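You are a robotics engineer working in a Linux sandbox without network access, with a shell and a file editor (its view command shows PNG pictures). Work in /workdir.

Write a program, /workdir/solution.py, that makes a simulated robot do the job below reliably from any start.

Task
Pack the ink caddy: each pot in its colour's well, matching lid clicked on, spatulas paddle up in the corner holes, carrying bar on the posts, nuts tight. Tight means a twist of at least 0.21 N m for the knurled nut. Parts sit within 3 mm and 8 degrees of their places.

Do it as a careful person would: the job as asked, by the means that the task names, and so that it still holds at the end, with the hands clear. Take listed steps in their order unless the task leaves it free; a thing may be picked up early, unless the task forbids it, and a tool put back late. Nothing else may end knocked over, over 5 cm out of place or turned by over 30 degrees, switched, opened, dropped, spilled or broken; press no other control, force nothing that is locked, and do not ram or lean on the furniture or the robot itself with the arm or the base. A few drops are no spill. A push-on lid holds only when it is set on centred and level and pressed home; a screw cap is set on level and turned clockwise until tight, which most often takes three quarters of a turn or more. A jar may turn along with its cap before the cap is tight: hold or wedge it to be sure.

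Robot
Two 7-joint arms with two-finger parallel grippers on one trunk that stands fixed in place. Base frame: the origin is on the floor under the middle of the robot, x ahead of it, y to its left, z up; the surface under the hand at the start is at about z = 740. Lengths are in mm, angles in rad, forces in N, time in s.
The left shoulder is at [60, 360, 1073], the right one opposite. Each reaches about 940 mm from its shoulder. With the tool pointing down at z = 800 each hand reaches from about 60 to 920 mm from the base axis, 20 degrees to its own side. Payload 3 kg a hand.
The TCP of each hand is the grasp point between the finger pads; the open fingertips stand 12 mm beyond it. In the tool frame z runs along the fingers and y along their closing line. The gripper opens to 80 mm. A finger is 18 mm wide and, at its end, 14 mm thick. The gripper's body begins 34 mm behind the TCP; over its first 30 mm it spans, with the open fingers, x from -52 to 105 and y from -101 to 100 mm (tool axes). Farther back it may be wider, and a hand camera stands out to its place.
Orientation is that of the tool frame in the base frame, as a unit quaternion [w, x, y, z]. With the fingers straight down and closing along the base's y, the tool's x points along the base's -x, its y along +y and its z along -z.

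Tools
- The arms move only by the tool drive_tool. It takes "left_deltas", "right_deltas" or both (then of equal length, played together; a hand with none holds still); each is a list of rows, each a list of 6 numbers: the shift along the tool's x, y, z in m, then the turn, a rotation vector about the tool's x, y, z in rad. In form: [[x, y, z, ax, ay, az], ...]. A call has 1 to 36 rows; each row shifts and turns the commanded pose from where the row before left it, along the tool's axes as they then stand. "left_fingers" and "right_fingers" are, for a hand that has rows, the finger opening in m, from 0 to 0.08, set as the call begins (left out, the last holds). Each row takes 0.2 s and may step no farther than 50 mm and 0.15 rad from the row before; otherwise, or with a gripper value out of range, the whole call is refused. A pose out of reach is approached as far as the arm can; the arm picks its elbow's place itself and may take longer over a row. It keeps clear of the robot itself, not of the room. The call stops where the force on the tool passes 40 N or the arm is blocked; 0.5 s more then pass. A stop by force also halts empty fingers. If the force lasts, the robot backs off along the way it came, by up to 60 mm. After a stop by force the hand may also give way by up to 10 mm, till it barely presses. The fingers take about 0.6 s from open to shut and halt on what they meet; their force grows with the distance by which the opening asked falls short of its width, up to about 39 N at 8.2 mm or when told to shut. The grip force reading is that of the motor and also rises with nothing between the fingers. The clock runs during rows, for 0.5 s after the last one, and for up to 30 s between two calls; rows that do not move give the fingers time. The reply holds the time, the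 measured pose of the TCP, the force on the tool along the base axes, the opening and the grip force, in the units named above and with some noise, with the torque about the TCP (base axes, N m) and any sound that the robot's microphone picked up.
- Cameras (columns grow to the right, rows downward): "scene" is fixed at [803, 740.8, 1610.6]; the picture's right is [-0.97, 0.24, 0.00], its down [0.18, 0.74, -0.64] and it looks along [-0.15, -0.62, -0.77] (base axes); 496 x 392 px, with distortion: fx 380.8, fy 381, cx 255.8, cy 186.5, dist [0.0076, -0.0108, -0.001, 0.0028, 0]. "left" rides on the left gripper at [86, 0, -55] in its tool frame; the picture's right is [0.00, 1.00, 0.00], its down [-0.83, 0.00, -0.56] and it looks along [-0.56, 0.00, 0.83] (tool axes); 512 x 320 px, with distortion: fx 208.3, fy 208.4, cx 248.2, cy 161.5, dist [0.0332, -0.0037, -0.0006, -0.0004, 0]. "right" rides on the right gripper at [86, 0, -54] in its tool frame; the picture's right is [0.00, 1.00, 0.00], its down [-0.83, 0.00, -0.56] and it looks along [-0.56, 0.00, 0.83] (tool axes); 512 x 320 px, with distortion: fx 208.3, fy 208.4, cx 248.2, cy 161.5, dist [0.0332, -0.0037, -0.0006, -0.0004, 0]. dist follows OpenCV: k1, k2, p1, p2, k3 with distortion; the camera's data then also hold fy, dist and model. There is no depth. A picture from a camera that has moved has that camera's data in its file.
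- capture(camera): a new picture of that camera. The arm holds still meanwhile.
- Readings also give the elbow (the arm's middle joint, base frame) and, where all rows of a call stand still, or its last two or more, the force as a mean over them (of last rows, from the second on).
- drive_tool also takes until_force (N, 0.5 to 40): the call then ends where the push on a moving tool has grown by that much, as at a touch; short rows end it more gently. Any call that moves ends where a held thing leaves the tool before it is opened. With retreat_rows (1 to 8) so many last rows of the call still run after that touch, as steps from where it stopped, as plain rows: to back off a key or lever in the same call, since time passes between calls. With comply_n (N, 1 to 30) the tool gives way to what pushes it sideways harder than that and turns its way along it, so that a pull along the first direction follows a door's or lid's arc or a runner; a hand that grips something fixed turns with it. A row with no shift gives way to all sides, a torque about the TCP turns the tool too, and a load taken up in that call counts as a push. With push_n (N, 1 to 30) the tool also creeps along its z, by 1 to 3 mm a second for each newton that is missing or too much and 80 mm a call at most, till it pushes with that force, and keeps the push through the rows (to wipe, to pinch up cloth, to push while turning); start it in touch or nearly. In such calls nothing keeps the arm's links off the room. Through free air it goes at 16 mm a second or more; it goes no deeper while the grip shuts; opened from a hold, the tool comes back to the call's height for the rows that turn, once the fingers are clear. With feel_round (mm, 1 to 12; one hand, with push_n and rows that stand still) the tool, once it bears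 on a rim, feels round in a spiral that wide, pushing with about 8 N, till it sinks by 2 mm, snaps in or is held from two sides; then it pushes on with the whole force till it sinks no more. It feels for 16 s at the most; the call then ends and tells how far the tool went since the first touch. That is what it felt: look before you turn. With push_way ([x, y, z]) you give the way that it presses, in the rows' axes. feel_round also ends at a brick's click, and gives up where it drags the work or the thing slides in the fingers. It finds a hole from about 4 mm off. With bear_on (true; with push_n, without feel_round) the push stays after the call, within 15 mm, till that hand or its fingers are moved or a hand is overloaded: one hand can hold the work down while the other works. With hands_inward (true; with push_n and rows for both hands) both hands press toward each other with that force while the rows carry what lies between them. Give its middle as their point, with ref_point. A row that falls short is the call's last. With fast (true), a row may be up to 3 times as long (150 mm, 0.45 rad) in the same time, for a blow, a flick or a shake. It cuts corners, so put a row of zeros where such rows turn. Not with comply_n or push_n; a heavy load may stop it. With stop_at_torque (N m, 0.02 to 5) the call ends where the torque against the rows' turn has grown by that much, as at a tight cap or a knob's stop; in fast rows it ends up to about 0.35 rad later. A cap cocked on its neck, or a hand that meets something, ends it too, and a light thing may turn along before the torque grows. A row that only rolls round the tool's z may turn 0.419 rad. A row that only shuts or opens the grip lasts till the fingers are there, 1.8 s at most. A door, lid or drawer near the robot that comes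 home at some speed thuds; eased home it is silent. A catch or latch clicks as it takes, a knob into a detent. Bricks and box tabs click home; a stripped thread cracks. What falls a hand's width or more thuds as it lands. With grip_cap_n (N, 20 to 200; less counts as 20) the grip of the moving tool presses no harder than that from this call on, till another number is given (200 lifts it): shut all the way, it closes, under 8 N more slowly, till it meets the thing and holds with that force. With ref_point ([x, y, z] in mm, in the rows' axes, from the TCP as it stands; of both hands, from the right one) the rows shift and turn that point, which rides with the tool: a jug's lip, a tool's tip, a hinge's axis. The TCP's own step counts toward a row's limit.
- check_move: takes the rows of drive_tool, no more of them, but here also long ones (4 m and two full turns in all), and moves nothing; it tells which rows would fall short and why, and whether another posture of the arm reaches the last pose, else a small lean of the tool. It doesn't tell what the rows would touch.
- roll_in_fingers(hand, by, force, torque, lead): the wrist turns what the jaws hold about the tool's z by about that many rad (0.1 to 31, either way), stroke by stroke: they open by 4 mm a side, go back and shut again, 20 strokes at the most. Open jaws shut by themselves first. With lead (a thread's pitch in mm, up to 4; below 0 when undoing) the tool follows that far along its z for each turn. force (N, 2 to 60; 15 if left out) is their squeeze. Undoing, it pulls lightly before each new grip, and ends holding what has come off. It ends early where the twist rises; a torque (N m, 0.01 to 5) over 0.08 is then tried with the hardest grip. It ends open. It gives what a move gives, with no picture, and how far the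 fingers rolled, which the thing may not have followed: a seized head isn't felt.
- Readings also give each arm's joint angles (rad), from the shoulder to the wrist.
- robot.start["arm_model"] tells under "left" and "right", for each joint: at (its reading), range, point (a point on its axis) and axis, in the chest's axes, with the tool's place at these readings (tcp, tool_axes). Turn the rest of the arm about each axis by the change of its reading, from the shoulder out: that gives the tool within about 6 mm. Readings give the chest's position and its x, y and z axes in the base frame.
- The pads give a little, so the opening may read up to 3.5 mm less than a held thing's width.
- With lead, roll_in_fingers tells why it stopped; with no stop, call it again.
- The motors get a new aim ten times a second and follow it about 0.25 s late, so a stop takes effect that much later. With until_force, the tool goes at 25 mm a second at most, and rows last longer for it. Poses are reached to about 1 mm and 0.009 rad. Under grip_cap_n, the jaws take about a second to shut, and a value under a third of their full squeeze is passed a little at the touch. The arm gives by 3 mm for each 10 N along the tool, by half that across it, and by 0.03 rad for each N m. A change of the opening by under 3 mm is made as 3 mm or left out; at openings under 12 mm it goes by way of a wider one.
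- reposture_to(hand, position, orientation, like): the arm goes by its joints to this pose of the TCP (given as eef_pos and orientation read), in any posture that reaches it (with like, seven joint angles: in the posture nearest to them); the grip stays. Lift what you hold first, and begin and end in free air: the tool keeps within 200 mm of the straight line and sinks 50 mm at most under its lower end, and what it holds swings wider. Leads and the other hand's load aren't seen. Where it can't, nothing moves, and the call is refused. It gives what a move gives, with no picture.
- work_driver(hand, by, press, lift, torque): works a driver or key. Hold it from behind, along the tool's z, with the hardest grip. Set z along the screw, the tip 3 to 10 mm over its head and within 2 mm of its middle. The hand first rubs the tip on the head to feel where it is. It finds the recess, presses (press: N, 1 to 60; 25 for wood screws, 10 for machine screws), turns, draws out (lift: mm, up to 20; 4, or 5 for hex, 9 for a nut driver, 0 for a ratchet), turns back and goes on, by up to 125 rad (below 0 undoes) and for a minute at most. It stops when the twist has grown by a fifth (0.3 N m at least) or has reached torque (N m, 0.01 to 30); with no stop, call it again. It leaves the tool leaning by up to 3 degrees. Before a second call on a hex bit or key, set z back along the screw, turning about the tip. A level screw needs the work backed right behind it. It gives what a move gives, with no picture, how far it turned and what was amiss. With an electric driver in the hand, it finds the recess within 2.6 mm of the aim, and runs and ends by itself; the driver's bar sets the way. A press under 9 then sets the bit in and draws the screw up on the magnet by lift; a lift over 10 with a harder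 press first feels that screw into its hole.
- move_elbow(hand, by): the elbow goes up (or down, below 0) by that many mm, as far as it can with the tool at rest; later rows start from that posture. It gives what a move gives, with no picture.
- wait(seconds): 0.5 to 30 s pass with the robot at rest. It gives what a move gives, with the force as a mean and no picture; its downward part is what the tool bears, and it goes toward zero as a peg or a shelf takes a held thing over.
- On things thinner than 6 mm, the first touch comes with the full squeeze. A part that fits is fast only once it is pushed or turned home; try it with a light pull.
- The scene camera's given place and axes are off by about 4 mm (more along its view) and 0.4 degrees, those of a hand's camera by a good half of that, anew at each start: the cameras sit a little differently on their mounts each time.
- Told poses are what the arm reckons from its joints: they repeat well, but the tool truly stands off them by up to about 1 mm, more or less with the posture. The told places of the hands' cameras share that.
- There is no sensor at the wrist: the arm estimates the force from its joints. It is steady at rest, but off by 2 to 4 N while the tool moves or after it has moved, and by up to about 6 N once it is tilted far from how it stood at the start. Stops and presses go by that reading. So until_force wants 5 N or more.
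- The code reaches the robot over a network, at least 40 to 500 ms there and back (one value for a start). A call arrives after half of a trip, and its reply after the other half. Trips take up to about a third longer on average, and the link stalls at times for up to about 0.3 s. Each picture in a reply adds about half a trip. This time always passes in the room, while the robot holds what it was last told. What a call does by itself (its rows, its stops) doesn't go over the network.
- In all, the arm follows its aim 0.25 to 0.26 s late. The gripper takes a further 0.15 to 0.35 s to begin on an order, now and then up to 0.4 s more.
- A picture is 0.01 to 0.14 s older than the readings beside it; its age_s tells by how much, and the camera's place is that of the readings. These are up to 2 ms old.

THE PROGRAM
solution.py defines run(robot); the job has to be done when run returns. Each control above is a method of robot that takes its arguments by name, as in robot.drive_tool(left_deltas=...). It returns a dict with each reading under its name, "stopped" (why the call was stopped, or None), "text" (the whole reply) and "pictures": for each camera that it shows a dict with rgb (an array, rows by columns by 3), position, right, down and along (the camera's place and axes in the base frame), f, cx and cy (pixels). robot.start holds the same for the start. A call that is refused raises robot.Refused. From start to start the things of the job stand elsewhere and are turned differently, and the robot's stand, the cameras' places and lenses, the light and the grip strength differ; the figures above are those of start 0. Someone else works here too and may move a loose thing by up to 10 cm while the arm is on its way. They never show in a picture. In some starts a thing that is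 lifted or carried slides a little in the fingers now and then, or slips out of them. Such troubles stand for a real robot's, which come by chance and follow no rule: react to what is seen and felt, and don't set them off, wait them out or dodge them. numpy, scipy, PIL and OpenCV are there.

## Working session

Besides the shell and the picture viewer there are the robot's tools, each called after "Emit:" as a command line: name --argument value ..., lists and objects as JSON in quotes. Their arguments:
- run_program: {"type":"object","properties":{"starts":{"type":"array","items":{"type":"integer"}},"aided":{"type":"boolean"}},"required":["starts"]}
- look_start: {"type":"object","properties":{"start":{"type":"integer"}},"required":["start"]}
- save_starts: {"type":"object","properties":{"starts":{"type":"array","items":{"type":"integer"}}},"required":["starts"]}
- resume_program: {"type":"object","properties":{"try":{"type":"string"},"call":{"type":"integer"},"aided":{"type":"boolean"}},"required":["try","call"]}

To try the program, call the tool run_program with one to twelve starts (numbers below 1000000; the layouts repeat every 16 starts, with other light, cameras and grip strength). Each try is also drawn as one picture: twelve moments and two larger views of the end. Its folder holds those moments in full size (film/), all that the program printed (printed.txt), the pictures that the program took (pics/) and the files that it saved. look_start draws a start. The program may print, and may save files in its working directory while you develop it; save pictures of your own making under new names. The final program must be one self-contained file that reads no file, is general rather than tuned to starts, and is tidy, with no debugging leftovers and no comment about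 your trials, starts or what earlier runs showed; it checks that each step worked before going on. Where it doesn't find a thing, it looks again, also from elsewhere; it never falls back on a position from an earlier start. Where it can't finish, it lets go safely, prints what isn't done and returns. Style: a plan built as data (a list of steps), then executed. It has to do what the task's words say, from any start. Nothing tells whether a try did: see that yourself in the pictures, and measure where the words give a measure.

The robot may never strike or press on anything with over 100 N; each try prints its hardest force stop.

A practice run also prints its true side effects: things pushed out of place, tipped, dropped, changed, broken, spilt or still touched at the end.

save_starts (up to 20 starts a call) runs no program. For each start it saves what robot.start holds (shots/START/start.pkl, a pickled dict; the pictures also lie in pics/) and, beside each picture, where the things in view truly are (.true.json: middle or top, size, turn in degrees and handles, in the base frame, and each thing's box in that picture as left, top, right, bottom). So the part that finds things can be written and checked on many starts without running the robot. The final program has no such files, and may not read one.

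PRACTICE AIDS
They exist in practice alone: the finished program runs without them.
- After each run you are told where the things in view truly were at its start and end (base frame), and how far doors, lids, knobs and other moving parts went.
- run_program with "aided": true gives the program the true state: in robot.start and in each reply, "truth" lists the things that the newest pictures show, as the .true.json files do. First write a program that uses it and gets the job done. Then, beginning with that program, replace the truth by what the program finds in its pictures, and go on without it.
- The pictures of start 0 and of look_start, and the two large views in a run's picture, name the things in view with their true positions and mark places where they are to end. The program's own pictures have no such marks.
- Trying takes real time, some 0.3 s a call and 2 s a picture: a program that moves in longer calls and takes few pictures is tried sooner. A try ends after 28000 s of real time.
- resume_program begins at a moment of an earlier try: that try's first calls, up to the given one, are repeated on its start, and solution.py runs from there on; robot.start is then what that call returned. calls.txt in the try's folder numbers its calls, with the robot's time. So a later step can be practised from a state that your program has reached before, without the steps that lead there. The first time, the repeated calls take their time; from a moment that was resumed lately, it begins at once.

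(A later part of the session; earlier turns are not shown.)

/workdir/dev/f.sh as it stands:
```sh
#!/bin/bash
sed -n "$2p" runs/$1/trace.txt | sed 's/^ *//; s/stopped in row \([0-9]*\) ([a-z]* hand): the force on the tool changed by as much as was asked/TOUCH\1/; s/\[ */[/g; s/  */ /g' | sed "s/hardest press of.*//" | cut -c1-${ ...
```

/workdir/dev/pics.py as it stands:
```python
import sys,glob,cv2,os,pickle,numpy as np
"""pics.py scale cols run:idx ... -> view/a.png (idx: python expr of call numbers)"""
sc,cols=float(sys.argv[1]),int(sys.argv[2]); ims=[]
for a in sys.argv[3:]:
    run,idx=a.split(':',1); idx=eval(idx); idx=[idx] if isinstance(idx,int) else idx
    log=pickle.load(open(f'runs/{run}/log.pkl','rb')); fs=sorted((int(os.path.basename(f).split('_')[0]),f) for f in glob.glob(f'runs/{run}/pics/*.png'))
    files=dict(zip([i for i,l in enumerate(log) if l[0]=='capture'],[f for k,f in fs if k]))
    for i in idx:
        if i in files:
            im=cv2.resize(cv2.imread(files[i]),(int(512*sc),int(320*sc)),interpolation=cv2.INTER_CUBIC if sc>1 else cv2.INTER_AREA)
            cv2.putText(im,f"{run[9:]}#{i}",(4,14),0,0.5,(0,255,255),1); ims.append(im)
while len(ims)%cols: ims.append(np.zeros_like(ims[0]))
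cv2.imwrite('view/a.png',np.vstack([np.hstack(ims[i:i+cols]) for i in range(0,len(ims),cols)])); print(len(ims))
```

```bash
cd /workdir && dev/f.sh 014_start127 1198,1262 175; echo; dev/f.sh 014_start127 1444,1475 175
```

```text
hunted []
#702 t1430 r n34 [427.0 -302.7 913.0 y169.0 t43.3] F[1.6, 0.3, 0.8] o37.7 fingers=0.038 
#703 t1434 r n10 [425.8 -303.6 824.3 y168.9 t43.3] F[0.6, 1.4, 1.3] o37.7 force=12 
#704 capture right
measure spatula [484.7 -314.2 760.6 y-106.5 t96.3] d[-2.3 -0.2 1.3] s0.72 n130
pick spatula right cost 37.2 (0, 0, 62) (0, -52, 0) [424.3 -302.3 759.8 y168.8 t44.3]
#705 t1436 r n1 [423.3 -303.5 810.1 y168.8 t44.1] F[-0.1, -0.6, -0.5] o25.5 fingers=0.026 
#706 t1440 r n13 [423.9 -303.9 760.5 y168.8 t44.1] F[1.7, 1.7, -0.5] o25.5 force=7 
#707 t1441 r n1 [423.8 -303.8 760.0 y168.7 t44.2] F[1.4, 1.6, 0.2] o10.5 n=60 fingers=0 
set_down [-62.0 -136.0 6.0 y0.0 t0.0]
#708 t1443 r n1 [423.9 -304.3 787.5 y168.7 t44.1] F[0.4, 2.1, 0.2] o10.5 
#709 t1450 r n27 [333.5 -37.3 850.6 y31.6 t50.6] F[-0.8, 0.3, 0.4] o10.5 right hand out of reach, approached as far as the arm can: row 27 (row 27: the arm would meet the robo
#710 t1451 r n1 [334.1 -36.5 850.5 y31.6 t50.6] F[-0.5, 1.0, 1.1] o10.5 force=12 right hand out of reach, approached as far as the arm can: row 1 (row 1: the arm would meet th
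#711 t1452 r n1 [334.1 -36.6 850.4 y31.4 t50.9] F[0.5, 1.1, 0.4] o10.5 
#712 t1453 r n1 [334.1 -36.6 850.4 y31.4 t50.9] F[0.5, 1.1, 0.4] o10.5 
#713 capture right
grip spatula d[-0.1 0.1 0. ] r[0. -0.1 -0. ] foot[44.6 0. 42.7] s 0.56 0.56 0.57 0.60 74
caddy True [492.0 -32.2 752.1 y-65.4 t0.0] s0.51 n234
#714 t1455 r n1 [334.1 -36.6 850.4 y31.4 t50.9] F[0.4, 1.1, 0.4] o10.5 
#715 t1456 r n1 [334.1 -36.6 850.4 y31.4 t50.9] F[0.5, 1.1, 0.5] o10.5 
#716 t1457 r n1 [334.1 -36.6 850.4 y31.4 t50.9] F[0.6, 1.1, 0.4] o10.5 
#717 t1461 r n14 [334.1 -36.6 850.4 y31.4 t50.9] F[0.5, 1.1, 0.4] o10.5 force=7 
#718 capture right
grip spatula d[-0. 0. 0.] r[0. -0. -0.1] foot[44.5 -0. 42.8] s 0.57 0.62 0.61 0.63 80
#719 t1462 r n1 [334.1 -36.6 850.4 y31.4 t50.9] F[0.5, 1.1, 0.4] o10.5 
#720 capture right
grip spatula d[-0. 0. 0.] r[0. -0. 0.1] foot[44.5 0.1 42.8] s 0.58 0.64 0.62 0.59 71
caddy True [491.4 -32.7 752.4 y-65.2 t0.0] s0.61 n248
#721 t1464 r n1 [334.1 -36.6 850.4 y31.4 t50.9] F[0.5, 1.1, 0.4] o10.5 
#722 t1465 r n1 [334.1 -36.6 850.4 y31.4 t50.9] F[0.5, 1.2, 0.4] o10.5 
#723 t1466 r n1 [334.1 -36.6 850.4 y31.4 t50.9] F[0.5, 1.1, 0.4] o10.5 
#724 t1470 r n14 [334.1 -36.6 850.4 y31.4 t50.9] F[0.6, 1.1, 0.3] o10.5 force=7 
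#725 capture right
grip spatula d[-0. -0. 0.] r[0. -0. 0.1] foot[44.4 0.1 42.9] s 0.59 0.63 0.65 0.59 76
#726 t1471 r n1 [334.1 -36.6 850.4 y31.4 t50.9] F[0.6, 1.1, 0.4] o10.5 
#727 capture right
grip spatula d[-0. -0. 0.] r[0. -0. 0.] foot[44.4 0.1 42.9] s 0.60 0.65 0.63 0.65 78
caddy True [491.4 -32.6 752.4 y-65.2 t0.0] s0.60 n238
#728 t1473 r n1 [334.1 -36.6 850.4 y31.4 t50.9] F[0.6, 1.1, 0.4] o10.5 
#729 t1474 r n1 [334.1 -36.6 850.4 y31.4 t50.9] F[0.6, 1.1, 0.4] o10.5 
#730 t1475 r n1 [334.1 -36.6 850.4 y31.4 t50.9] F[0.6, 1.1, 0.4] o10.5 
#731 t1479 r n14 [334.1 -36.6 850.4 y31.4 t50.9] F[0.6, 1.2, 0.5] o10.5 force=7 
#732 t1502 r n1 [331.7 -38.0 810.3 y31.6 t51.7] F[4.1, 1.3, 7.8] o10.9 n=9 round=3 the right tool went since the first touch: [-2.3, -0.5, -1.3]
#733 capture right
grip spatula d[-8.9 0.2 0.4] r[0.1 -2.6 -0.7] foot[33.5 -0.4 45.3] s 0.48 0.57 0.69 0.49 45
#734 t1504 r n4 [330.7 -37.8 848.1 y30.7 t51.0] F[1.8, -0.1, -0.1] o10.9 
#735 t1505 r n1 [332.5 -38.5 851.0 y31.4 t51.5] F[1.0, 1.3, 0.2] o10.9 
#736 capture right
grip spatula d[0. 0.1 0. ] r[0. 0. -0.3] foot[33.6 -0.5 45.4] s 0.60 0.59 0.58 0.53 60
caddy True [490.5 -32.2 752.5 y-65.6 t0.0] s0.58 n272
#737 t1506 r n1 [329.9 -39.6 842.9 y29.1 t49.6] F[1.6, -0.2, 0.4] o10.9 
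#738 capture right
grip spatula d[-0. -0. 0.] r[-0. 0. 0.1] foot[33.6 -0.4 45.4] s 0.52 0.39 0.51 0.38 56
caddy True [490.4 -32.0 752.6 y-65.6 t0.0] s0.59 n245
#739 t1508 r n1 [330.1 -39.7 844.4 y28.3 t49.3] F[0.1, 1.3, 0.1] o10.9 
#740 t1510 r n14 [329.9 -39.7 828.3 y28.3 t49.3] F[1.0, 0.8, 2.1] o10.9 force=7 TOUCH8
#741 t1528 r n1 [329.7 -33.9 827.0 y28.3 t48.9] F[-1.3, -2.1, 8.5] o10.5 n=9 round=5 the right tool went since the first touch: [0.3, 5.9, -1.2]
#742 capture right
grip spatula d[0. -0.2 -0. ] r[-0. 0. 0.6] foot[33.6 -0.2 45.3] s 0.50 0.58 0.55 0.56 44
#743 t1530 r n1 [330.3 -33.0 841.9 y28.4 t49.1] F[1.6, 0.7, 0.0] o10.5 
#744 t1531 r n1 [330.1 -34.0 845.5 y28.4 t49.1] F[0.8, 1.3, -1.7] o10.5 
!! TROUBLE the spatula does not go into its place
recover
#745 t1532 r n1 [330.1 -34.0 845.4 y28.4 t49.1] F[0.8, 1.3, -1.6] o10.5 
set_down [565.7 -337.0 752.0 y-0.0 t0.0]

#866 capture left
#867 t1839 l n13 [741.1 373.5 912.0 y91.1 t6.2] F[0.3, -0.5, -1.4] o79.9 fingers=0.08 
#868 capture left
pinned spatula [695.0 410.0 758.7 y126.9 t91.6] 0.58/t92 0.37/t88
hunted []
#869 t1845 l n19 [743.3 371.7 912.6 y-39.2 t35.9] F[0.9, 1.8, -0.7] o37.7 fingers=0.038 
#870 t1849 l n9 [743.6 372.6 834.6 y-38.5 t35.6] F[0.2, -0.7, 0.3] o37.7 force=12 
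#871 capture left
measure spatula [693.8 410.4 758.6 y129.1 t91.5] d[-1.2 0.4 -0.1] s0.58 n124
pick spatula left cost 35.2 (0, 0, 62) (0, -56, 0) [742.4 371.9 769.6 y-38.4 t35.5]
#872 t1851 l n1 [743.9 372.2 819.4 y-38.0 t35.6] F[-1.0, 1.1, -0.4] o25.5 fingers=0.026 
#873 t1855 l n13 [743.8 372.2 768.9 y-38.5 t35.6] F[-0.1, -0.8, 0.5] o25.5 force=7 
#874 t1856 l n1 [743.8 372.2 769.0 y-38.5 t35.6] F[0.0, -0.8, 0.5] o10.5 n=60 fingers=0 
set_down [62.0 136.0 6.0 y0.0 t0.0]
#875 t1858 l n1 [743.4 372.5 788.2 y-38.6 t35.5] F[-0.1, 0.1, 0.2] o10.5 
#876 t1862 l n20 [673.5 10.3 855.2 y-124.9 t56.2] F[-3.4, 0.2, -2.1] o10.5 
#877 t1864 l n1 [673.8 10.2 849.4 y-125.0 t55.8] F[-2.8, 0.6, -1.9] o10.5 force=12 
#878 capture left
grip spatula d[0. -0. 0.] r[0. -0. -0.3] foot[44.7 -0.4 44.9] s 0.65 0.63 0.64 0.63 35
caddy True [523.2 -46.6 752.8 y-47.4 t0.0] s0.47 n217
#879 t1865 l n1 [673.5 11.9 851.0 y-124.9 t55.7] F[-2.0, 1.7, -0.9] o10.5 
#880 t1869 l n14 [674.3 11.4 821.2 y-125.0 t55.8] F[-2.6, 0.2, 0.1] o10.5 force=7 
inserted d[1. 0.7 0.9]
#881 t1870 l n1 [674.2 11.4 821.2 y-125.0 t55.8] F[-2.5, 0.5, 0.1] o25.8 fingers=0.026 
#882 t1872 l n4 [673.3 11.3 885.8 y-124.9 t55.6] F[-4.2, 0.4, -2.1] o25.8 
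#883 capture left
caddy True [523.5 -46.9 752.8 y-47.3 t0.0] s0.48 n168
measure spatula [663.2 -4.1 758.9 y52.3 t0.2] d[-2.2 -3.8 0. ] s0.49 n80
!! TROUBLE the spatula does not sit right
recover
#884 t1873 l n1 [673.3 11.3 886.1 y-125.0 t55.8] F[-3.8, 0.0, -2.2] o25.8 
#885 t1874 l n1 [673.3 11.3 886.0 y-125.1 t56.3] F[-3.7, 0.3, -0.9] o30.6 fingers=0.0308 
```

```bash
cd /workdir && python3 dev/pics.py 1.5 2 014_start121:552,559,561,564 014_start127:878,883
```

```text
6
```

View /workdir/view/a.png

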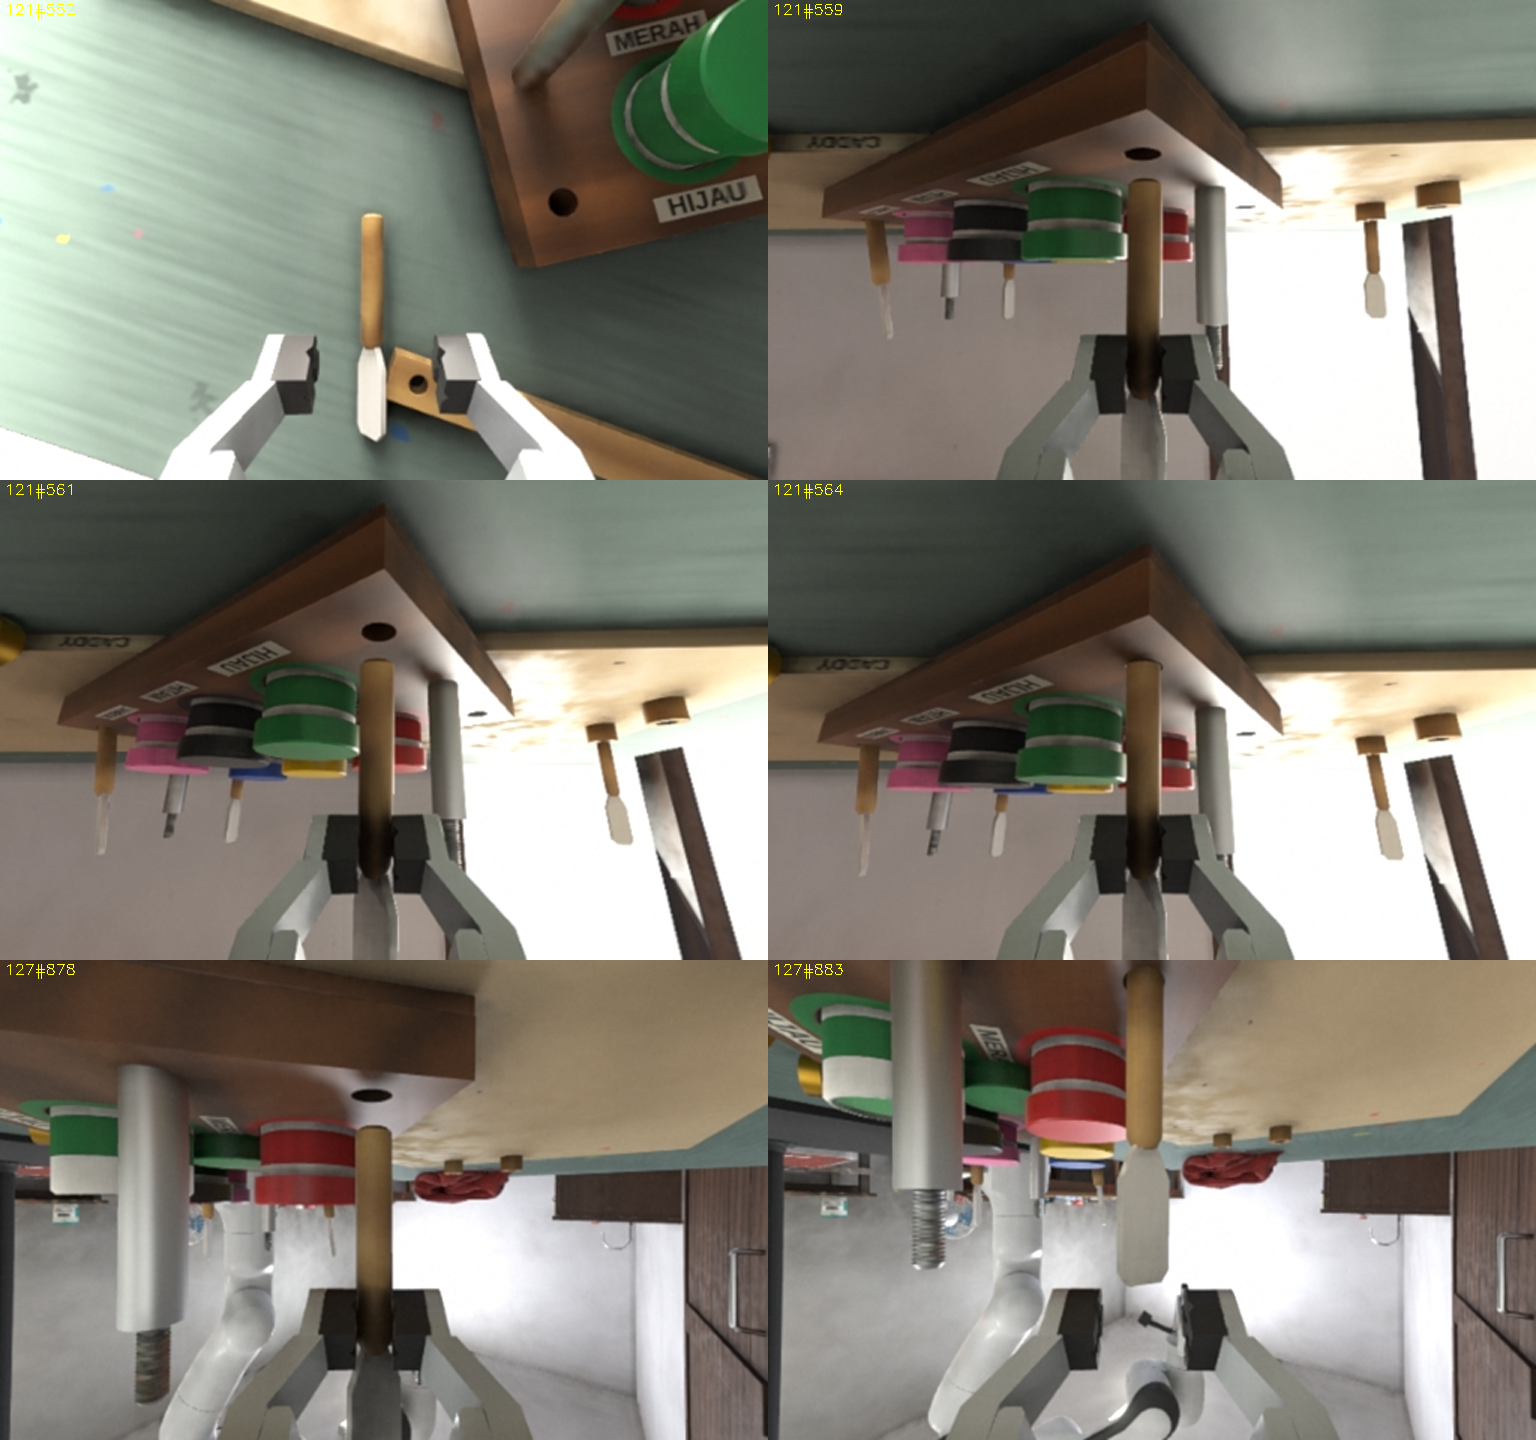

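```bash
cd /workdir && for r in runs/01[1-4]*; do awk -v r=$(basename $r) '/^==/{s=$2" "$3" "$4} /round=/{print r, NR, s, substr($0, index($0,"round="), 90); getline; getline; getline; print "      ", substr($0,1,100)}' $r/trace.txt; done | sed 's/hardest press.*//' | head -80; echo; for r in runs/01[1-4]*; do grep -h "inserted d" $r/trace.txt; done | wc -l
```

```text
012_start112 780 click_on black lid round=3 the right tool went since the first touch: [2.4, -0.4, -1.7]
           #434 t899 r n1 [715.8 101.4 825.9 y69.6 t24.8] F[1.1, -0.2, -2.0] o52.6  
012_start112 794 click_on black lid round=5 the right tool went since the first touch: [-5.2, 2.6, -1.3]
           #443 t923 r n1 [707.0 105.1 823.4 y66.7 t25.3] F[0.1, 0.9, -1.5] o52.6  
012_start112 851 click_on black lid round=3 the left tool went since the first touch: [2.7, -0.5, -0.6]
           #477 t995 l n1 [718.9 108.4 829.3 y-40.1 t0.7] F[0.8, 0.5, 1.2] o53.0  
012_start112 861 click_on black lid round=5 the left tool went since the first touch: [2.1, 4.7, 0.0]
           #484 t1018 l n1 [717.8 114.9 828.3 y-40.0 t1.1] F[-0.4, -0.9, 0.2] o53.0  
012_start112 916 click_on black lid round=3 the left tool went since the first touch: [-0.4, -3.5, -1.7]
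           #517 t1082 l n1 [715.4 106.0 830.6 y-39.9 t0.3] F[-0.8, -0.7, 1.2] o53.0  
012_start112 930 click_on black lid round=5 the left tool went since the first touch: [2.4, 5.4, -0.2]
           #526 t1106 l n1 [716.9 115.2 832.7 y-40.0 t1.2] F[0.5, 1.8, 0.5] o53.0  
012_start115 776 seat spatula None round=3 the left tool went since the first touch: [1.1, -1.8, -13.7] stopped in row 1 (lef
           #436 t924 l n3 [715.1 238.3 884.5 y90.7 t8.8] F[1.3, 2.4, -3.1] o4.1  
012_start115 785 seat spatula None round=5 the left tool went since the first touch: [0.4, -1.7, -13.7] stopped in row 1 (lef
           #442 t937 l n3 [714.3 238.2 885.3 y90.3 t8.8] F[-0.4, -0.6, -2.5] o4.1  
012_start115 848 seat spatula None round=3 the left tool went since the first touch: [-0.3, -1.9, -15.2] stopped in row 1 (le
           #482 t1011 l n3 [713.4 240.3 886.3 y89.8 t5.6] F[-2.2, 2.5, -2.3] o4.1  
012_start115 857 seat spatula None round=5 the left tool went since the first touch: [2.3, -2.5, -15.7] stopped in row 1 (lef
           #488 t1030 l n3 [716.5 240.0 886.9 y89.5 t6.2] F[-0.8, 2.4, -2.7] o4.1  
012_start115 920 seat spatula None round=3 the left tool went since the first touch: [2.0, 1.5, -0.5]
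           #528 t1113 l n1 [715.3 245.9 880.9 y89.6 t8.7] F[-1.8, 1.6, -2.0] o4.1  
012_start115 930 seat spatula None round=5 the left tool went since the first touch: [2.1, -1.5, -16.9] stopped in row 1 (lef
           #535 t1131 l n3 [715.9 241.6 885.0 y90.2 t8.6] F[0.3, 3.7, -3.1] o4.1  
012_start116 1593 seat spatula None round=3 the right tool went since the first touch: [1.6, -0.4, -1.7]
           #937 t1739 r n1 [809.1 -27.4 884.8 y0.1 t23.1] F[-0.2, -1.0, -3.0] o18.5  
012_start116 1607 seat spatula None round=5 the right tool went since the first touch: [-4.1, -3.1, -2.7]
           #946 t1763 r n1 [806.2 -29.2 881.2 y0.1 t19.0] F[0.2, -0.7, -2.7] o18.1  
014_start121 981 seat spatula None round=3 the left tool went since the first touch: [1.0, 0.5, -3.3] 
           #576 t1080 l n1 [465.6 179.7 852.9 y-3.4 t40.4] F[0.2, -1.1, 0.5] o10.5  
014_start121 994 seat spatula None round=5 the left tool went since the first touch: [0.7, -0.3, -11.9] 
           #584 t1101 l n3 [468.3 177.5 850.7 y-1.9 t37.4] F[0.9, -1.7, 0.0] o10.5  
014_start122 2723 seat spatula [740.8 round=3 the left tool went since the first touch: [2.0, 1.4, -2.0]
           #1603 t3221 l n1 [743.9 553.5 880.0 y38.8 t0.6] F[0.4, 0.1, -0.9] o18.0  
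014_start122 2732 seat spatula [740.8 round=5 the left tool went since the first touch: [4.3, -2.8, -2.8]
           #1610 t3243 l n1 [748.1 548.4 876.8 y39.5 t1.7] F[1.0, -0.1, 0.4] o18.0  
014_start122 2845 seat spatula None round=3 the left tool went since the first touch: [1.7, 1.3, -2.2]
           #1682 t3391 l n1 [743.3 553.8 879.1 y39.8 t2.1] F[-0.3, -0.1, -1.3] o18.0  
014_start122 2854 seat spatula None round=5 the left tool went since the first touch: [1.3, -6.8, -2.3]
           #1689 t3413 l n1 [743.3 543.5 875.4 y39.8 t0.9] F[0.1, 0.5, -2.3] o18.0  
014_start122 2968 seat spatula [665.1 round=3 the left tool went since the first touch: [-0.7, 1.5, -4.2]
         inserted d[-13.4  -5.3  -0.6]
014_start122 3114 seat spatula None round=3 the right tool went since the first touch: [-1.3, 1.0, -4.2]
           #1854 t3781 r n1 [658.4 -232.9 840.0 y-49.8 t39.5] F[0.3, 0.4, -0.5] o10.8  
014_start122 3126 seat spatula None round=5 the right tool went since the first touch: [-4.5, 6.2, -35.8] stopped in row 1 (ri
         inserted d[-17.   22.2  -7.6]
014_start127 967 click_on red lid round=3 the left tool went since the first touch: [6.2, 0.2, -10.5] stopped in row 1 (left
           #565 t1142 l n1 [580.3 -41.8 835.7 y-9.5 t4.9] F[-0.2, 0.2, -1.6] o53.0  
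014_start127 980 click_on red lid round=5 the left tool went since the first touch: [-0.6, -0.2, -11.2] stopped in row 1 (le
         inserted d[ 0.  -0.3  2. ]
014_start127 1240 seat spatula None round=3 the right tool went since the first touch: [-2.3, -0.5, -1.3]
           #734 t1504 r n4 [330.7 -37.8 848.1 y30.7 t51.0] F[1.8, -0.1, -0.1] o10.9  
014_start127 1254 seat spatula None round=5 the right tool went since the first touch: [0.3, 5.9, -1.2]
           #743 t1530 r n1 [330.3 -33.0 841.9 y28.4 t49.1] F[1.6, 0.7, 0.0] o10.5  
014_start127 1284 seat spatula None round=3 the right tool went since the first touch: [2.9, 0.9, -1.0]
           #764 t1581 r n1 [556.6 -335.4 835.2 y-13.8 t49.3] F[1.5, 1.4, 0.1] o10.9  
014_start127 1293 seat spatula None round=5 the right tool went since the first touch: [0.8, -2.1, -1.5]
           #771 t1605 r n1 [559.4 -339.4 838.4 y-14.2 t50.1] F[1.2, 2.2, 0.4] o10.5  
014_start127 1321 seat spatula None round=3 the right tool went since the first touch: [0.3, 1.3, -0.9]
           #791 t1644 r n1 [636.7 -334.5 837.5 y-15.4 t49.5] F[1.5, 1.2, -0.7] o10.5  
014_start127 1330 seat spatula None round=5 the right tool went since the first touch: [1.5, -2.7, -18.6] the right wrist lean
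           #798 t1671 r n4 [635.6 -341.9 872.9 y-15.8 t49.6] F[1.6, 2.2, 0.2] o25.8  the right wrist leant 

580awk: fatal: cannot open file `runs/013_start104/trace.txt' for reading: No such file or directory
grep: runs/013_start104/trace.txt: No such file or directory
```

```bash
cd /workdir && for r in runs/01[2-4]*; do awk -v r=$(basename $r) '/^==/{p=""} /  pick spatula/{p=$0; n=0} /force=7/{n++} /inserted d|TROUBLE/{if(p!="" && p !~ /97\) \([0-9]*, 0,/){print r, NR, substr(p,16,62), "tries", n-1, substr($0,1,60)}; p=""}' $r/trace.txt; done
```

```text
012_start112 1097 right cost 4.7 (0, 0, 97) (180, 8, 0) [742.1 -290.7 853.8 y179 tries 0 !! TROUBLE the right arm was stopped: the held thing left th
012_start114 769 right cost 4.9 (0, 0, 97) (180, 8, 0) [741.6 -340.3 853.8 y-17 tries 0 !! TROUBLE the right arm was stopped: the held thing left th
012_start116 1496 right cost 8.4 (0, 0, 97) (0, -8, 0) [742.6 -289.0 854.1 y1.5  tries 0 !! TROUBLE the right arm was stopped: the held thing left th
012_start116 1534 right cost 4.7 (0, 0, 97) (0, -8, 0) [749.3 -268.6 854.8 y3.4  tries 0 !! TROUBLE the spatula has shifted too far in the fingers
012_start116 1612 right cost 8.0 (0, 0, 97) (0, -16, 0) [814.4 -25.4 860.2 y9.1  tries 4 !! TROUBLE the spatula does not go into its place
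012_start117 1143 left cost 35.3 (0, 0, 56) (0, -48, 0) [570.8 346.5 772.0 y92.4 tries 0 !! TROUBLE the spatula has shifted too far in the fingers
014_start121 802 right cost 18.7 (0, 0, 62) (0, -92, 0) [785.5 -241.4 766.6 y71 tries 0 !! TROUBLE the right arm was stopped: stopped in row 1 (righ
014_start121 846 right cost 18.4 (0, 0, 62) (0, -92, 0) [793.4 -244.0 766.4 y73 tries 1   inserted d[-0.6  0.5  0. ]
014_start121 862 right cost 35.0 (0, 0, 62) (0, -40, 0) [580.5 -206.8 769.0 y79 tries 0 !! TROUBLE the hand met something above the spatula
014_start121 892 right cost 34.4 (0, 0, 62) (0, -48, 0) [580.5 -206.6 769.5 y79 tries 1   inserted d[0.4 0.3 0.7]
014_start121 998 left cost 38.8 (0, 0, 62) (0, -52, 0) [378.7 238.8 757.4 y-160 tries 4 !! TROUBLE the spatula does not go into its place
014_start122 2577 left cost 72.5 (0, 0, 62) (0, -56, 0) [508.2 7.2 757.5 y139.2  tries 0 !! TROUBLE the hand met something above the spatula
014_start122 2610 left cost 82.4 (0, 0, 62) (0, -56, 0) [508.0 7.8 757.3 y139.6  tries 0 !! TROUBLE the spatula cannot be set down as it is held
014_start122 2646 left cost 18.1 (0, 0, 97) (0, -56, 0) [585.4 -25.2 770.5 y158. tries 0 !! TROUBLE the fingers missed the spatula
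014_start122 3016 left cost 17.2 (0, 0, 62) (0, -92, 0) [784.9 517.5 766.6 y17.8 tries 0 !! TROUBLE the left arm was stopped: the held thing left the
014_start122 3064 left cost 17.7 (0, 0, 62) (0, -88, 0) [762.4 118.4 766.7 y-25. tries 1   inserted d[ 1.2 -0.2  0.2]
014_start122 3089 right cost 41.8 (0, 0, 62) (0, -40, 0) [413.4 -264.6 756.9 y-6 tries 0 !! TROUBLE the caddy is not where it was
014_start122 3180 right cost 85.6 (0, 0, 62) (180, 56, 0) [710.9 -226.1 769.5 y1 tries 0 !! TROUBLE the spatula cannot be set down as it is held
014_start125 846 left cost 55.8 (0, 0, 14) (0, -108, 0) [665.9 434.3 768.7 y-16 tries 1   inserted d[0.4 0.4 1. ]
014_start125 863 left cost 28.8 (0, 0, 62) (0, -56, 0) [402.2 330.6 757.2 y179. tries 0 !! TROUBLE the spatula cannot be set down as it is held
014_start125 907 left cost 33.5 (0, 0, 62) (0, -52, 0) [405.1 329.2 757.5 y-179 tries 1   inserted d[ 0.2  0.2 -0.6]
014_start126 979 right cost 32.1 (0, 0, 62) (60, 40, 0) [689.8 -239.3 820.2 y60 tries 0 !! TROUBLE the caddy is not where it was
014_start126 1078 left cost 41.7 (0, 0, 97) (0, -48, 0) [693.1 555.7 854.4 y1.2  tries 0 !! TROUBLE the caddy is not where it was
014_start127 1259 right cost 37.2 (0, 0, 62) (0, -52, 0) [424.3 -302.3 759.8 y16 tries 4 !! TROUBLE the spatula does not go into its place
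014_start127 1466 left cost 35.2 (0, 0, 62) (0, -56, 0) [742.4 371.9 769.6 y-38. tries 1   inserted d[1.  0.7 0.9]
014_start128 707 right cost 11.5 (0, 0, 97) (0, -16, 0) [740.3 -290.3 853.9 y4. tries 0 !! TROUBLE the right arm was stopped: the held thing left th
014_start128 754 right cost 30.4 (0, 0, 40) (180, 88, 0) [741.4 -79.1 773.2 y-6 tries 1   inserted d[ 1.  -0.1  2.3]
014_start128 777 right cost 29.3 (0, 0, 62) (0, -56, 0) [637.4 -155.5 769.7 y11 tries 0 !! TROUBLE the spatula cannot be set down as it is held
014_start128 817 right cost 31.0 (0, 0, 62) (0, -56, 0) [617.8 -156.8 769.6 y12 tries 0 !! TROUBLE the spatula cannot be set down as it is held
014_start128 876 right cost 41.6 (0, 0, 62) (0, -44, 0) [612.0 -158.9 769.3 y12 tries 2   inserted d[ 0.2 -0.2  2.1]
014_start128 942 right cost 18.1 (0, 0, 97) (0, -56, 0) [634.5 -101.2 769.5 y10 tries 0 !! TROUBLE the spatula cannot be set down as it is held
014_start128 984 right cost 28.0 (0, 0, 97) (0, -36, 0) [614.5 -123.2 769.4 y99 tries 1   inserted d[ 0.1 -0.  -0.3]
014_start130 948 right cost 22.8 (0, 0, 62) (0, -80, 0) [723.7 -275.7 767.9 y39 tries 1   inserted d[0.4 0.6 3.1]
014_start130 973 right cost 31.6 (0, 0, 62) (0, -48, 0) [519.5 -265.0 757.4 y40 tries 1   inserted d[-0.  -0.1 -0.8]
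014_start130 995 right cost 4.3 (0, 0, 97) (0, -8, 0) [741.7 -338.1 853.6 y1.9  tries 0 !! TROUBLE the right arm was stopped: the held thing left th
014_start130 1042 right cost 31.1 (0, 0, 62) (0, -56, 0) [765.8 -190.7 769.7 y99 tries 1   inserted d[-0.7 -0.3  0. ]awk: fatal: cannot open file `runs/013_start104/trace.txt' for reading: No such file or directory
```

```bash
cd /workdir && dev/f.sh 014_start128 770,822 150; dev/f.sh 014_start125 856,866 150;  dev/f.sh 014_start128 935,945 150
```

```text
#439 capture right
measure spatula [668.3 -209.2 759.8 y117.6 t92.0] d[-0.1 -0.2 0.3] s0.71 n117
pick spatula right cost 29.3 (0, 0, 62) (0, -56, 0) [637.4 -155.5 769.7 y119.9 t36.0]
#440 t963 r n1 [636.7 -154.9 820.0 y120.2 t35.8] F[-0.7, 1.2, 0.5] o25.6 fingers=0.026 
#441 t966 r n13 [636.4 -154.4 768.9 y119.7 t35.8] F[-0.1, 0.7, 0.5] o25.6 force=7 
#442 t968 r n1 [636.4 -154.5 768.8 y119.7 t35.8] F[-0.1, 0.4, 0.5] o10.5 n=60 fingers=0 
set_down [62.0 -136.0 6.0 y0.0 t0.0]
!! TROUBLE the spatula cannot be set down as it is held
recover
#443 t969 r n1 [636.4 -154.4 768.8 y119.7 t35.8] F[0.0, 0.5, 0.5] o10.5 
set_down [620.3 -160.6 752.0 y-0.0 t0.0]
#444 t970 r n1 [636.9 -155.1 784.3 y119.7 t35.8] F[0.9, 1.0, -1.9] o10.5 
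#445 t971 r n1 [617.5 -156.3 783.7 y119.7 t33.9] F[-0.3, 1.5, -0.3] o10.5 
#446 t972 r n1 [619.8 -156.4 781.3 y119.7 t33.9] F[0.4, 1.2, 0.4] o10.5 force=12 
#447 capture right
grip spatula d[-0. 0.1 -0. ] r[-0. -0. 0.3] foot[45.3 0.1 44. ] s 0.61 0.60 0.62 0.57 35
#448 t974 r n1 [618.4 -156.2 781.4 y119.7 t33.9] F[0.8, 1.4, 0.0] o10.5 
#449 t976 r n8 [617.6 -155.8 768.6 y120.1 t33.7] F[0.6, -0.6, 0.2] o10.5 force=7 TOUCH8
inserted d[-0.9 1.1 -1. ]
#450 t977 r n1 [617.6 -157.1 768.6 y120.1 t33.7] F[1.4, -0.2, 1.0] o26.5 fingers=0.026 
#451 t979 r n4 [617.7 -157.1 833.1 y120.1 t33.6] F[0.1, 0.2, -0.9] o26.5 
#452 capture right
measure spatula [649.4 -210.9 760.9 y121.4 t92.9] d[-0.4 0.4 2.9] s0.65 n117
confirmed
#453 t985 r n25 [400.7 -559.3 1051.1 y-30.1 t0.2] F[0.3, 2.6, 0.2] o26.5 
#454 t990 l n13 [738.1 118.9 976.2 y-19.3 t0.3] F[2.2, 0.8, -0.4] o80.0 fingers=0.08 
#455 capture left
caddy True [756.6 111.6 751.8 y2.0 t0.0] s0.70 n527
== seat spatula [649.4 -210.9 760.9 y121.4 t92.9]
hunt []
hunted []
#456 t996 l n13 [403.1 559.9 1049.0 y29.8 t0.2] F[1.0, 0.0, 0.1] o80.0 
#457 t1002 r n22 [600.3 -125.6 911.4 y121.0 t44.9] F[-0.2, 0.8, -2.8] o38.5 fingers=0.039 
#458 t1006 r n9 [601.7 -126.6 833.0 y120.9 t44.9] F[1.7, 0.8, 1.0] o38.5 force=12 
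#459 capture right
measure spatula [648.7 -209.9 763.8 y125.2 t95.8] d[-0.7 0.9 2.8] s0.75 n108
hunt []
hunted []
#460 t1011 r n5 [616.7 -154.9 912.7 y120.3 t39.9] F[0.1, -0.5, -0.4] o38.5 fingers=0.038 
#461 t1016 r n9 [617.5 -156.6 835.1 y120.3 t39.9] F[0.3, 2.9, -0.5] o38.5 force=12 
#462 capture right
measure spatula [649.0 -210.2 762.5 y125.2 t94.5] d[0.3 -0.2 -1.3] s0.64 n108
pick spatula right cost 31.0 (0, 0, 62) (0, -56, 0) [617.8 -156.8 769.6 y120.3 t38.5]
#463 t1018 r n1 [617.3 -156.4 820.0 y120.1 t38.6] F[-0.7, 0.5, -1.5] o26.5 fingers=0.026 
#464 t1021 r n13 [617.7 -156.1 770.2 y120.3 t38.5] F[-0.8, 0.9, 0.0] o26.5 force=7 
#465 t1022 r n1 [617.8 -156.1 770.6 y120.1 t38.5] F[-0.4, 1.6, 0.9] o10.5 n=60 fingers=0 
set_down [62.0 -136.0 6.0 y0.0 t0.0]
!! TROUBLE the spatula cannot be set down as it is held
recover
#466 t1024 r n1 [617.8 -156.1 770.6 y120.2 t38.7] F[-0.2, 1.5, 1.1] o10.5 
set_down [620.3 -160.6 752.0 y-0.0 t0.0]
#467 t1025 r n1 [617.9 -156.4 786.6 y120.1 t38.6] F[-0.3, 0.5, -1.8] o10.5 
#468 t1026 r n1 [619.0 -157.4 787.0 y119.8 t33.7] F[0.2, -0.3, 0.3] o10.5 
#488 capture left
measure spatula [464.2 330.3 747.5 y25.8 t91.5] d[-0.1 0.1 1.1] s0.77 n124
pick spatula left cost 28.8 (0, 0, 62) (0, -56, 0) [402.2 330.6 757.2 y179.7 t35.5]
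#489 t937 l n1 [402.0 331.1 806.8 y179.2 t35.3] F[1.4, 1.1, 1.7] o26.5 fingers=0.026 
#490 t940 l n12 [402.4 329.9 757.1 y179.6 t35.3] F[-1.6, 0.7, 0.9] o26.5 force=7 
#491 t941 l n1 [402.5 330.1 757.1 y179.9 t35.4] F[-1.1, 0.9, 1.4] o10.5 n=60 fingers=0 
set_down [62.0 136.0 6.0 y0.0 t0.0]
!! TROUBLE the spatula cannot be set down as it is held
recover
#492 t942 l n1 [402.5 330.1 757.1 y179.9 t35.4] F[-1.2, 1.0, 1.4] o10.5 
set_down [407.3 329.8 740.0 y-0.1 t0.0]
#539 capture right
measure spatula [660.6 -194.6 756.7 y104.4 t89.9] d[0.1 0.3 -0.5] s0.74 n101
pick spatula right cost 18.1 (0, 0, 97) (0, -56, 0) [634.5 -101.2 769.5 y105.2 t33.9]
#540 t1186 r n1 [632.4 -101.2 819.7 y105.2 t33.8] F[0.5, -0.3, 0.6] o27.0 fingers=0.027 
#541 t1190 r n13 [635.4 -100.7 770.1 y105.3 t33.7] F[-0.9, 2.0, 0.2] o27.0 force=7 
#542 t1191 r n1 [635.4 -100.8 770.1 y105.3 t33.7] F[-0.8, 2.1, 0.2] o16.6 n=60 fingers=0 
set_down [-62.0 -136.0 6.0 y0.0 t0.0]
!! TROUBLE the spatula cannot be set down as it is held
recover
#543 t1192 r n1 [635.3 -100.8 770.1 y105.3 t33.7] F[-0.7, 2.1, 0.2] o16.6 
set_down [620.3 -160.6 752.0 y-0.0 t0.0]
```

```bash
cd /workdir && dev/f.sh 014_start127 676,695 150; dev/f.sh 014_start130 1086,1125 170 | grep -v "^#[0-9]* t"; cat dev/t_lying.py; cat dev/crop.py | head -30
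```

```text
caddy True [490.4 -30.7 752.0 y-65.5 t0.0] s0.65 n465
== click_on green lid None
hunt ['green lid']
#393 t850 r n9 [543.8 4.6 992.0 y-17.8 t6.0] F[2.1, -0.5, -0.7] o79.9 fingers=0.08 
#394 capture right
#395 t854 r n14 [543.8 4.9 991.6 y82.1 t5.9] F[1.2, -1.0, 0.9] o79.9 fingers=0.08 
#396 capture right
#397 t858 r n14 [543.7 5.5 992.6 y-177.7 t6.3] F[1.0, -0.7, -0.1] o79.9 fingers=0.08 
#398 capture right
rummage green lid #394 at [544. 6.2] mid [545.1 -28.2 799.3] t44 0.74 0.73 -0.06 | other -0.06
pin_down
#399 t866 r n8 [544.8 -30.3 912.3 y128.8 t5.9] F[2.0, -0.8, 1.0] o79.9 fingers=0.08 
#400 capture right
#401 t870 r n14 [544.1 -30.3 911.8 y34.6 t6.2] F[1.0, 1.2, -1.2] o79.9 fingers=0.08 
#402 capture right
#403 t874 r n13 [545.0 -29.2 912.0 y-55.7 t6.1] F[0.9, 0.3, -1.6] o79.9 fingers=0.08 
#404 capture right
pinned green lid [550.1 -30.0 795.2 y159.5 t44.1] 0.68/t44 0.67/t44
hunted []
!! TROUBLE the green lid cannot be gripped where it is
set_down [62.0 136.0 6.0 y0.0 t0.0]
!! INDUCED DROP
!! TROUBLE the left arm was stopped: the held thing left the tool
recover
!! LOST spatula [810.1 197.3 790.8 y1.1 t0.1]
#641 capture left
caddy True [749.6 60.6 751.8 y0.8 t0.0] s0.68 n475
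== seat spatula None
hunt ['spatula']
#643 capture left
#645 capture left
#647 capture left
measure carrying bar [876.9 59.0 759.7 y174.0 t0.9] d[-0.3 0.1 0.1] s0.67 n290
rummage spatula #643 at [810.1 197.3] mid [752.1 100.6 777.3] t91 0.51 0.42 0.38 | other 0.42
pin_down
#649 capture left
#651 capture left
#653 capture left
pinned spatula None 0.26/t90
#655 capture left
#657 capture left
#659 capture left
"""plans for every dropped thing that was found in the stored cases (found poses are cached)"""
exec(open('dev/t_plan.py').read().replace("__name__=='__main__'","False"))
exec(open('dev/t_rum.py').read().replace("__name__=='__main__'","False").replace("exec(open('dev/lab.py').read())",""))
cache=pickle.load(open('dev/found.pkl','rb')) if os.path.exists('dev/found.pkl') else {}
for a in sys.argv[1:]:
    n,calls,what=a.split(':'); run=[x for x in sorted(os.listdir('runs')) if x.endswith('start'+n)][-1]; r=Run(run)
    for c in pickle.load(open(f'runs/{run}/cases.pkl','rb')):
        if str(c['call']) not in calls.split(','): continue
        b,views=load(r,c); t=[t for t in b.missing() if what in str(t) and t.last_seen is not None][-1]
        key=(run,c['call'],what)
        if key not in cache: cache[key]=b.rummage(t,views,c['at'])[0].pose; pickle.dump(cache,open('dev/found.pkl','wb'))
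        t.pose=untwisted(cache[key]) if t.kind.round else cache[key]
        p=Packer(r.stub); p.bench=b; p.wells=dict(zip(['pink','black','green','blue','yellow','red'],WELLS))
        steps=[s for s in p.plan() if s.thing is t and (s.place or os.environ.get('ASIDE'))]; step=steps[0]
        if t.kind is SPATULAS:
            holes=[h for h in HOLES if not any(x.packed and norm(x.pose[:2,3]-apply(b.caddy.pose,(*h,0))[:2])<5 for x in b.all_of(SPATULAS))]
            step=step._replace(place=step.place._replace(frame=pose((*min(holes,key=lambda h:norm(apply(b.caddy.pose,(*h,0))-t.pose[:3,3])),FLOOR))))
        t0=time.time(); where=P(t.pose); print(n,c['call'],where,simulate(p,step)[0],f"{time.time()-t0:.0f}s",flush=True)
        if os.environ.get('WHY'):
            t.pose=untwisted(cache[key]) if t.kind.round else cache[key]; rows={}
            for bound,ways in p.styles(t):
                hold=ways[0][0]
                for w in ways:
                    tool=p.grasp_tool(t,*w); pts=apply(tool,hand_points(loose(hold.width))); n_f=2*len(finger_points(loose(hold.width)))
                    room=b.clearance(pts[None],t)[0]; gap=b.floor_gap(pts).min(); cr=t.distance(apply(tool,HAND_BODY)).min(); sp=max(a.spare_reach(tool) for a in p.arms)
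                    sc=min(room-2,gap-.7,cr-4,sp); k=(hold.middle,hold.width)
                    if sc>rows.get(k,(-99,))[0]: rows[k]=(sc,f"way{w[1:]} lean{lean_of(tool)/DEG:.0f} room {room:.1f} (fingers {b.clearance(pts[None,:n_f],t)[0]:.1f}) gap {gap:.1f} self {cr:.1f} spare {sp:.0f}")
            for k,v in rows.items(): print('    ',k,v[1])
            print('     places',len(p.free_places(t)))
"""crop.py size half run:call[:x,y,z] ...: crops of the three views of a case"""
exec(open('dev/t_rum.py').read().replace("__name__=='__main__'","False"))
size,half=int(sys.argv[1]),float(sys.argv[2]); ims=[]; R={}
for a in sys.argv[3:]:
    run,call,*at=a.split(':'); run=[x for x in sorted(os.listdir('runs')) if x.endswith('start'+run)][-1]
    c=[c for c in pickle.load(open(f'runs/{run}/cases.pkl','rb')) if c['call']==int(call)][0]
    log=pickle.load(open(f'runs/{run}/log.pkl','rb')); caps=[i for i,l in enumerate(log) if l[0]=='capture']
    fs=[f for k,f in sorted((int(os.path.basename(f).split('_')[0]),f) for f in glob.glob(f'runs/{run}/pics/*.png')) if k]
    for i in c['views'][:3]:
        p=log[i][2]['pictures'][log[i][1]['camera']]; p['rgb']=cv2.imread(fs[caps.index(i)])[...,::-1]; v=View(p); v.i=f"{run[9:]}#{i}"
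        ims.append(draw(v,[],crop=(np.array(eval(at[0]),float) if at else c['at'],half),size=size))
sheet(ims,1536//size//3*3)
```

```bash
cd /workdir && python3 dev/pics.py 1 3 014_start127:400,402,404 014_start130:643,645,647,649,651,653; grep -n "rummage\|pinned" runs/014_start130/trace.txt | sed -n '1,200p' | awk -F: '$1>1090 && $1<1300' | cut -c1-150
```

```text
9
1111:  rummage spatula #643 at [810.1 197.3] mid [752.1 100.6 777.3] t91 0.51 0.42 0.38 | other 0.42
1119:  pinned spatula None 0.26/t90
1126:  rummage spatula #655 at [740.6 302.1] mid [755.8 170.6 779.7] t84 0.32 0.31 0.30 | other 0.31
1135:  rummage spatula #661 at [740.6  62.1] mid [670.9  98.9 773. ] t88 0.48 0.47 0.45 | other 0.47
1143:  pinned spatula None -0.18/t88 0.16/t94
1150:  rummage spatula #673 at [960.6 302.1] mid [908.8 381.1 760.3] t85 0.34 0.34 0.33 | other 0.34
1158:  rummage spatula #679 at [960.6  62.1] mid [888.4 152.1 773.5] t91 0.38 0.36 0.36 | other 0.36
1166:  pinned spatula None 0.35/t87 0.29/t97
1174:  rummage spatula #691 at [520.6 302.1] mid [569.5 309.8 747.9] t92 0.42 0.42 0.38 | other 0.42
1182:  pinned spatula None 0.28/t97 0.18/t96 0.25/t95 0.17/t96
1191:  rummage spatula #703 at [520.6  62.1] mid [570.3 -15.5 749.3] t91 0.33 0.31 0.30 | other 0.30
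1198:  rummage spatula #709 at [740.6 542.1] mid [764.3 516.3 747.8] t95 0.36 0.34 0.34 | other 0.34
1205:  rummage spatula #715 at [960.6 542.1] mid [908.8 456.2 756.4] t91 0.37 0.35 0.35 | other 0.35
1213:  rummage spatula #722 at [ 740.5 -177.9] mid [847.5 -46.5 773. ] t74 0.40 0.39 0.36 | other 0.33
1225:  pinned spatula None 0.34/t77 0.25/t99 0.31/t88 0.30/t87
1232:  rummage spatula #738 at [ 960.5 -177.9] mid [903.1 -93.6 759.9] t94 0.42 0.39 0.39 | other 0.39
1240:  pinned spatula None 0.32/t91
1252:  rummage spatula #755 at [520.6 542.1] mid [567.4 413.8 752.2] t87 0.33 0.33 0.33 | other 0.33
1259:  rummage spatula #761 at [ 520.5 -177.9] mid [ 566.9 -211.3  750.4] t91 0.34 0.33 0.33 | other 0.33
1267:  rummage spatula #768 at [ 740.5 -417.9] mid [ 633.2 -384.3  748.8] t88 0.34 0.31 0.31 | other 0.31
1274:  rummage spatula #774 at [ 960.5 -417.9] mid [ 913.4 -304.4  754.7] t89 0.40 0.37 0.36 | other 0.37
1282:  pinned spatula None 0.33/t87 0.33/t89 0.34/t89 0.35/t83
1289:  rummage spatula #786 at [ 520.5 -417.9] mid [ 640.2 -394.8  745.8] t91 0.37 0.34 0.33 | other 0.34
```

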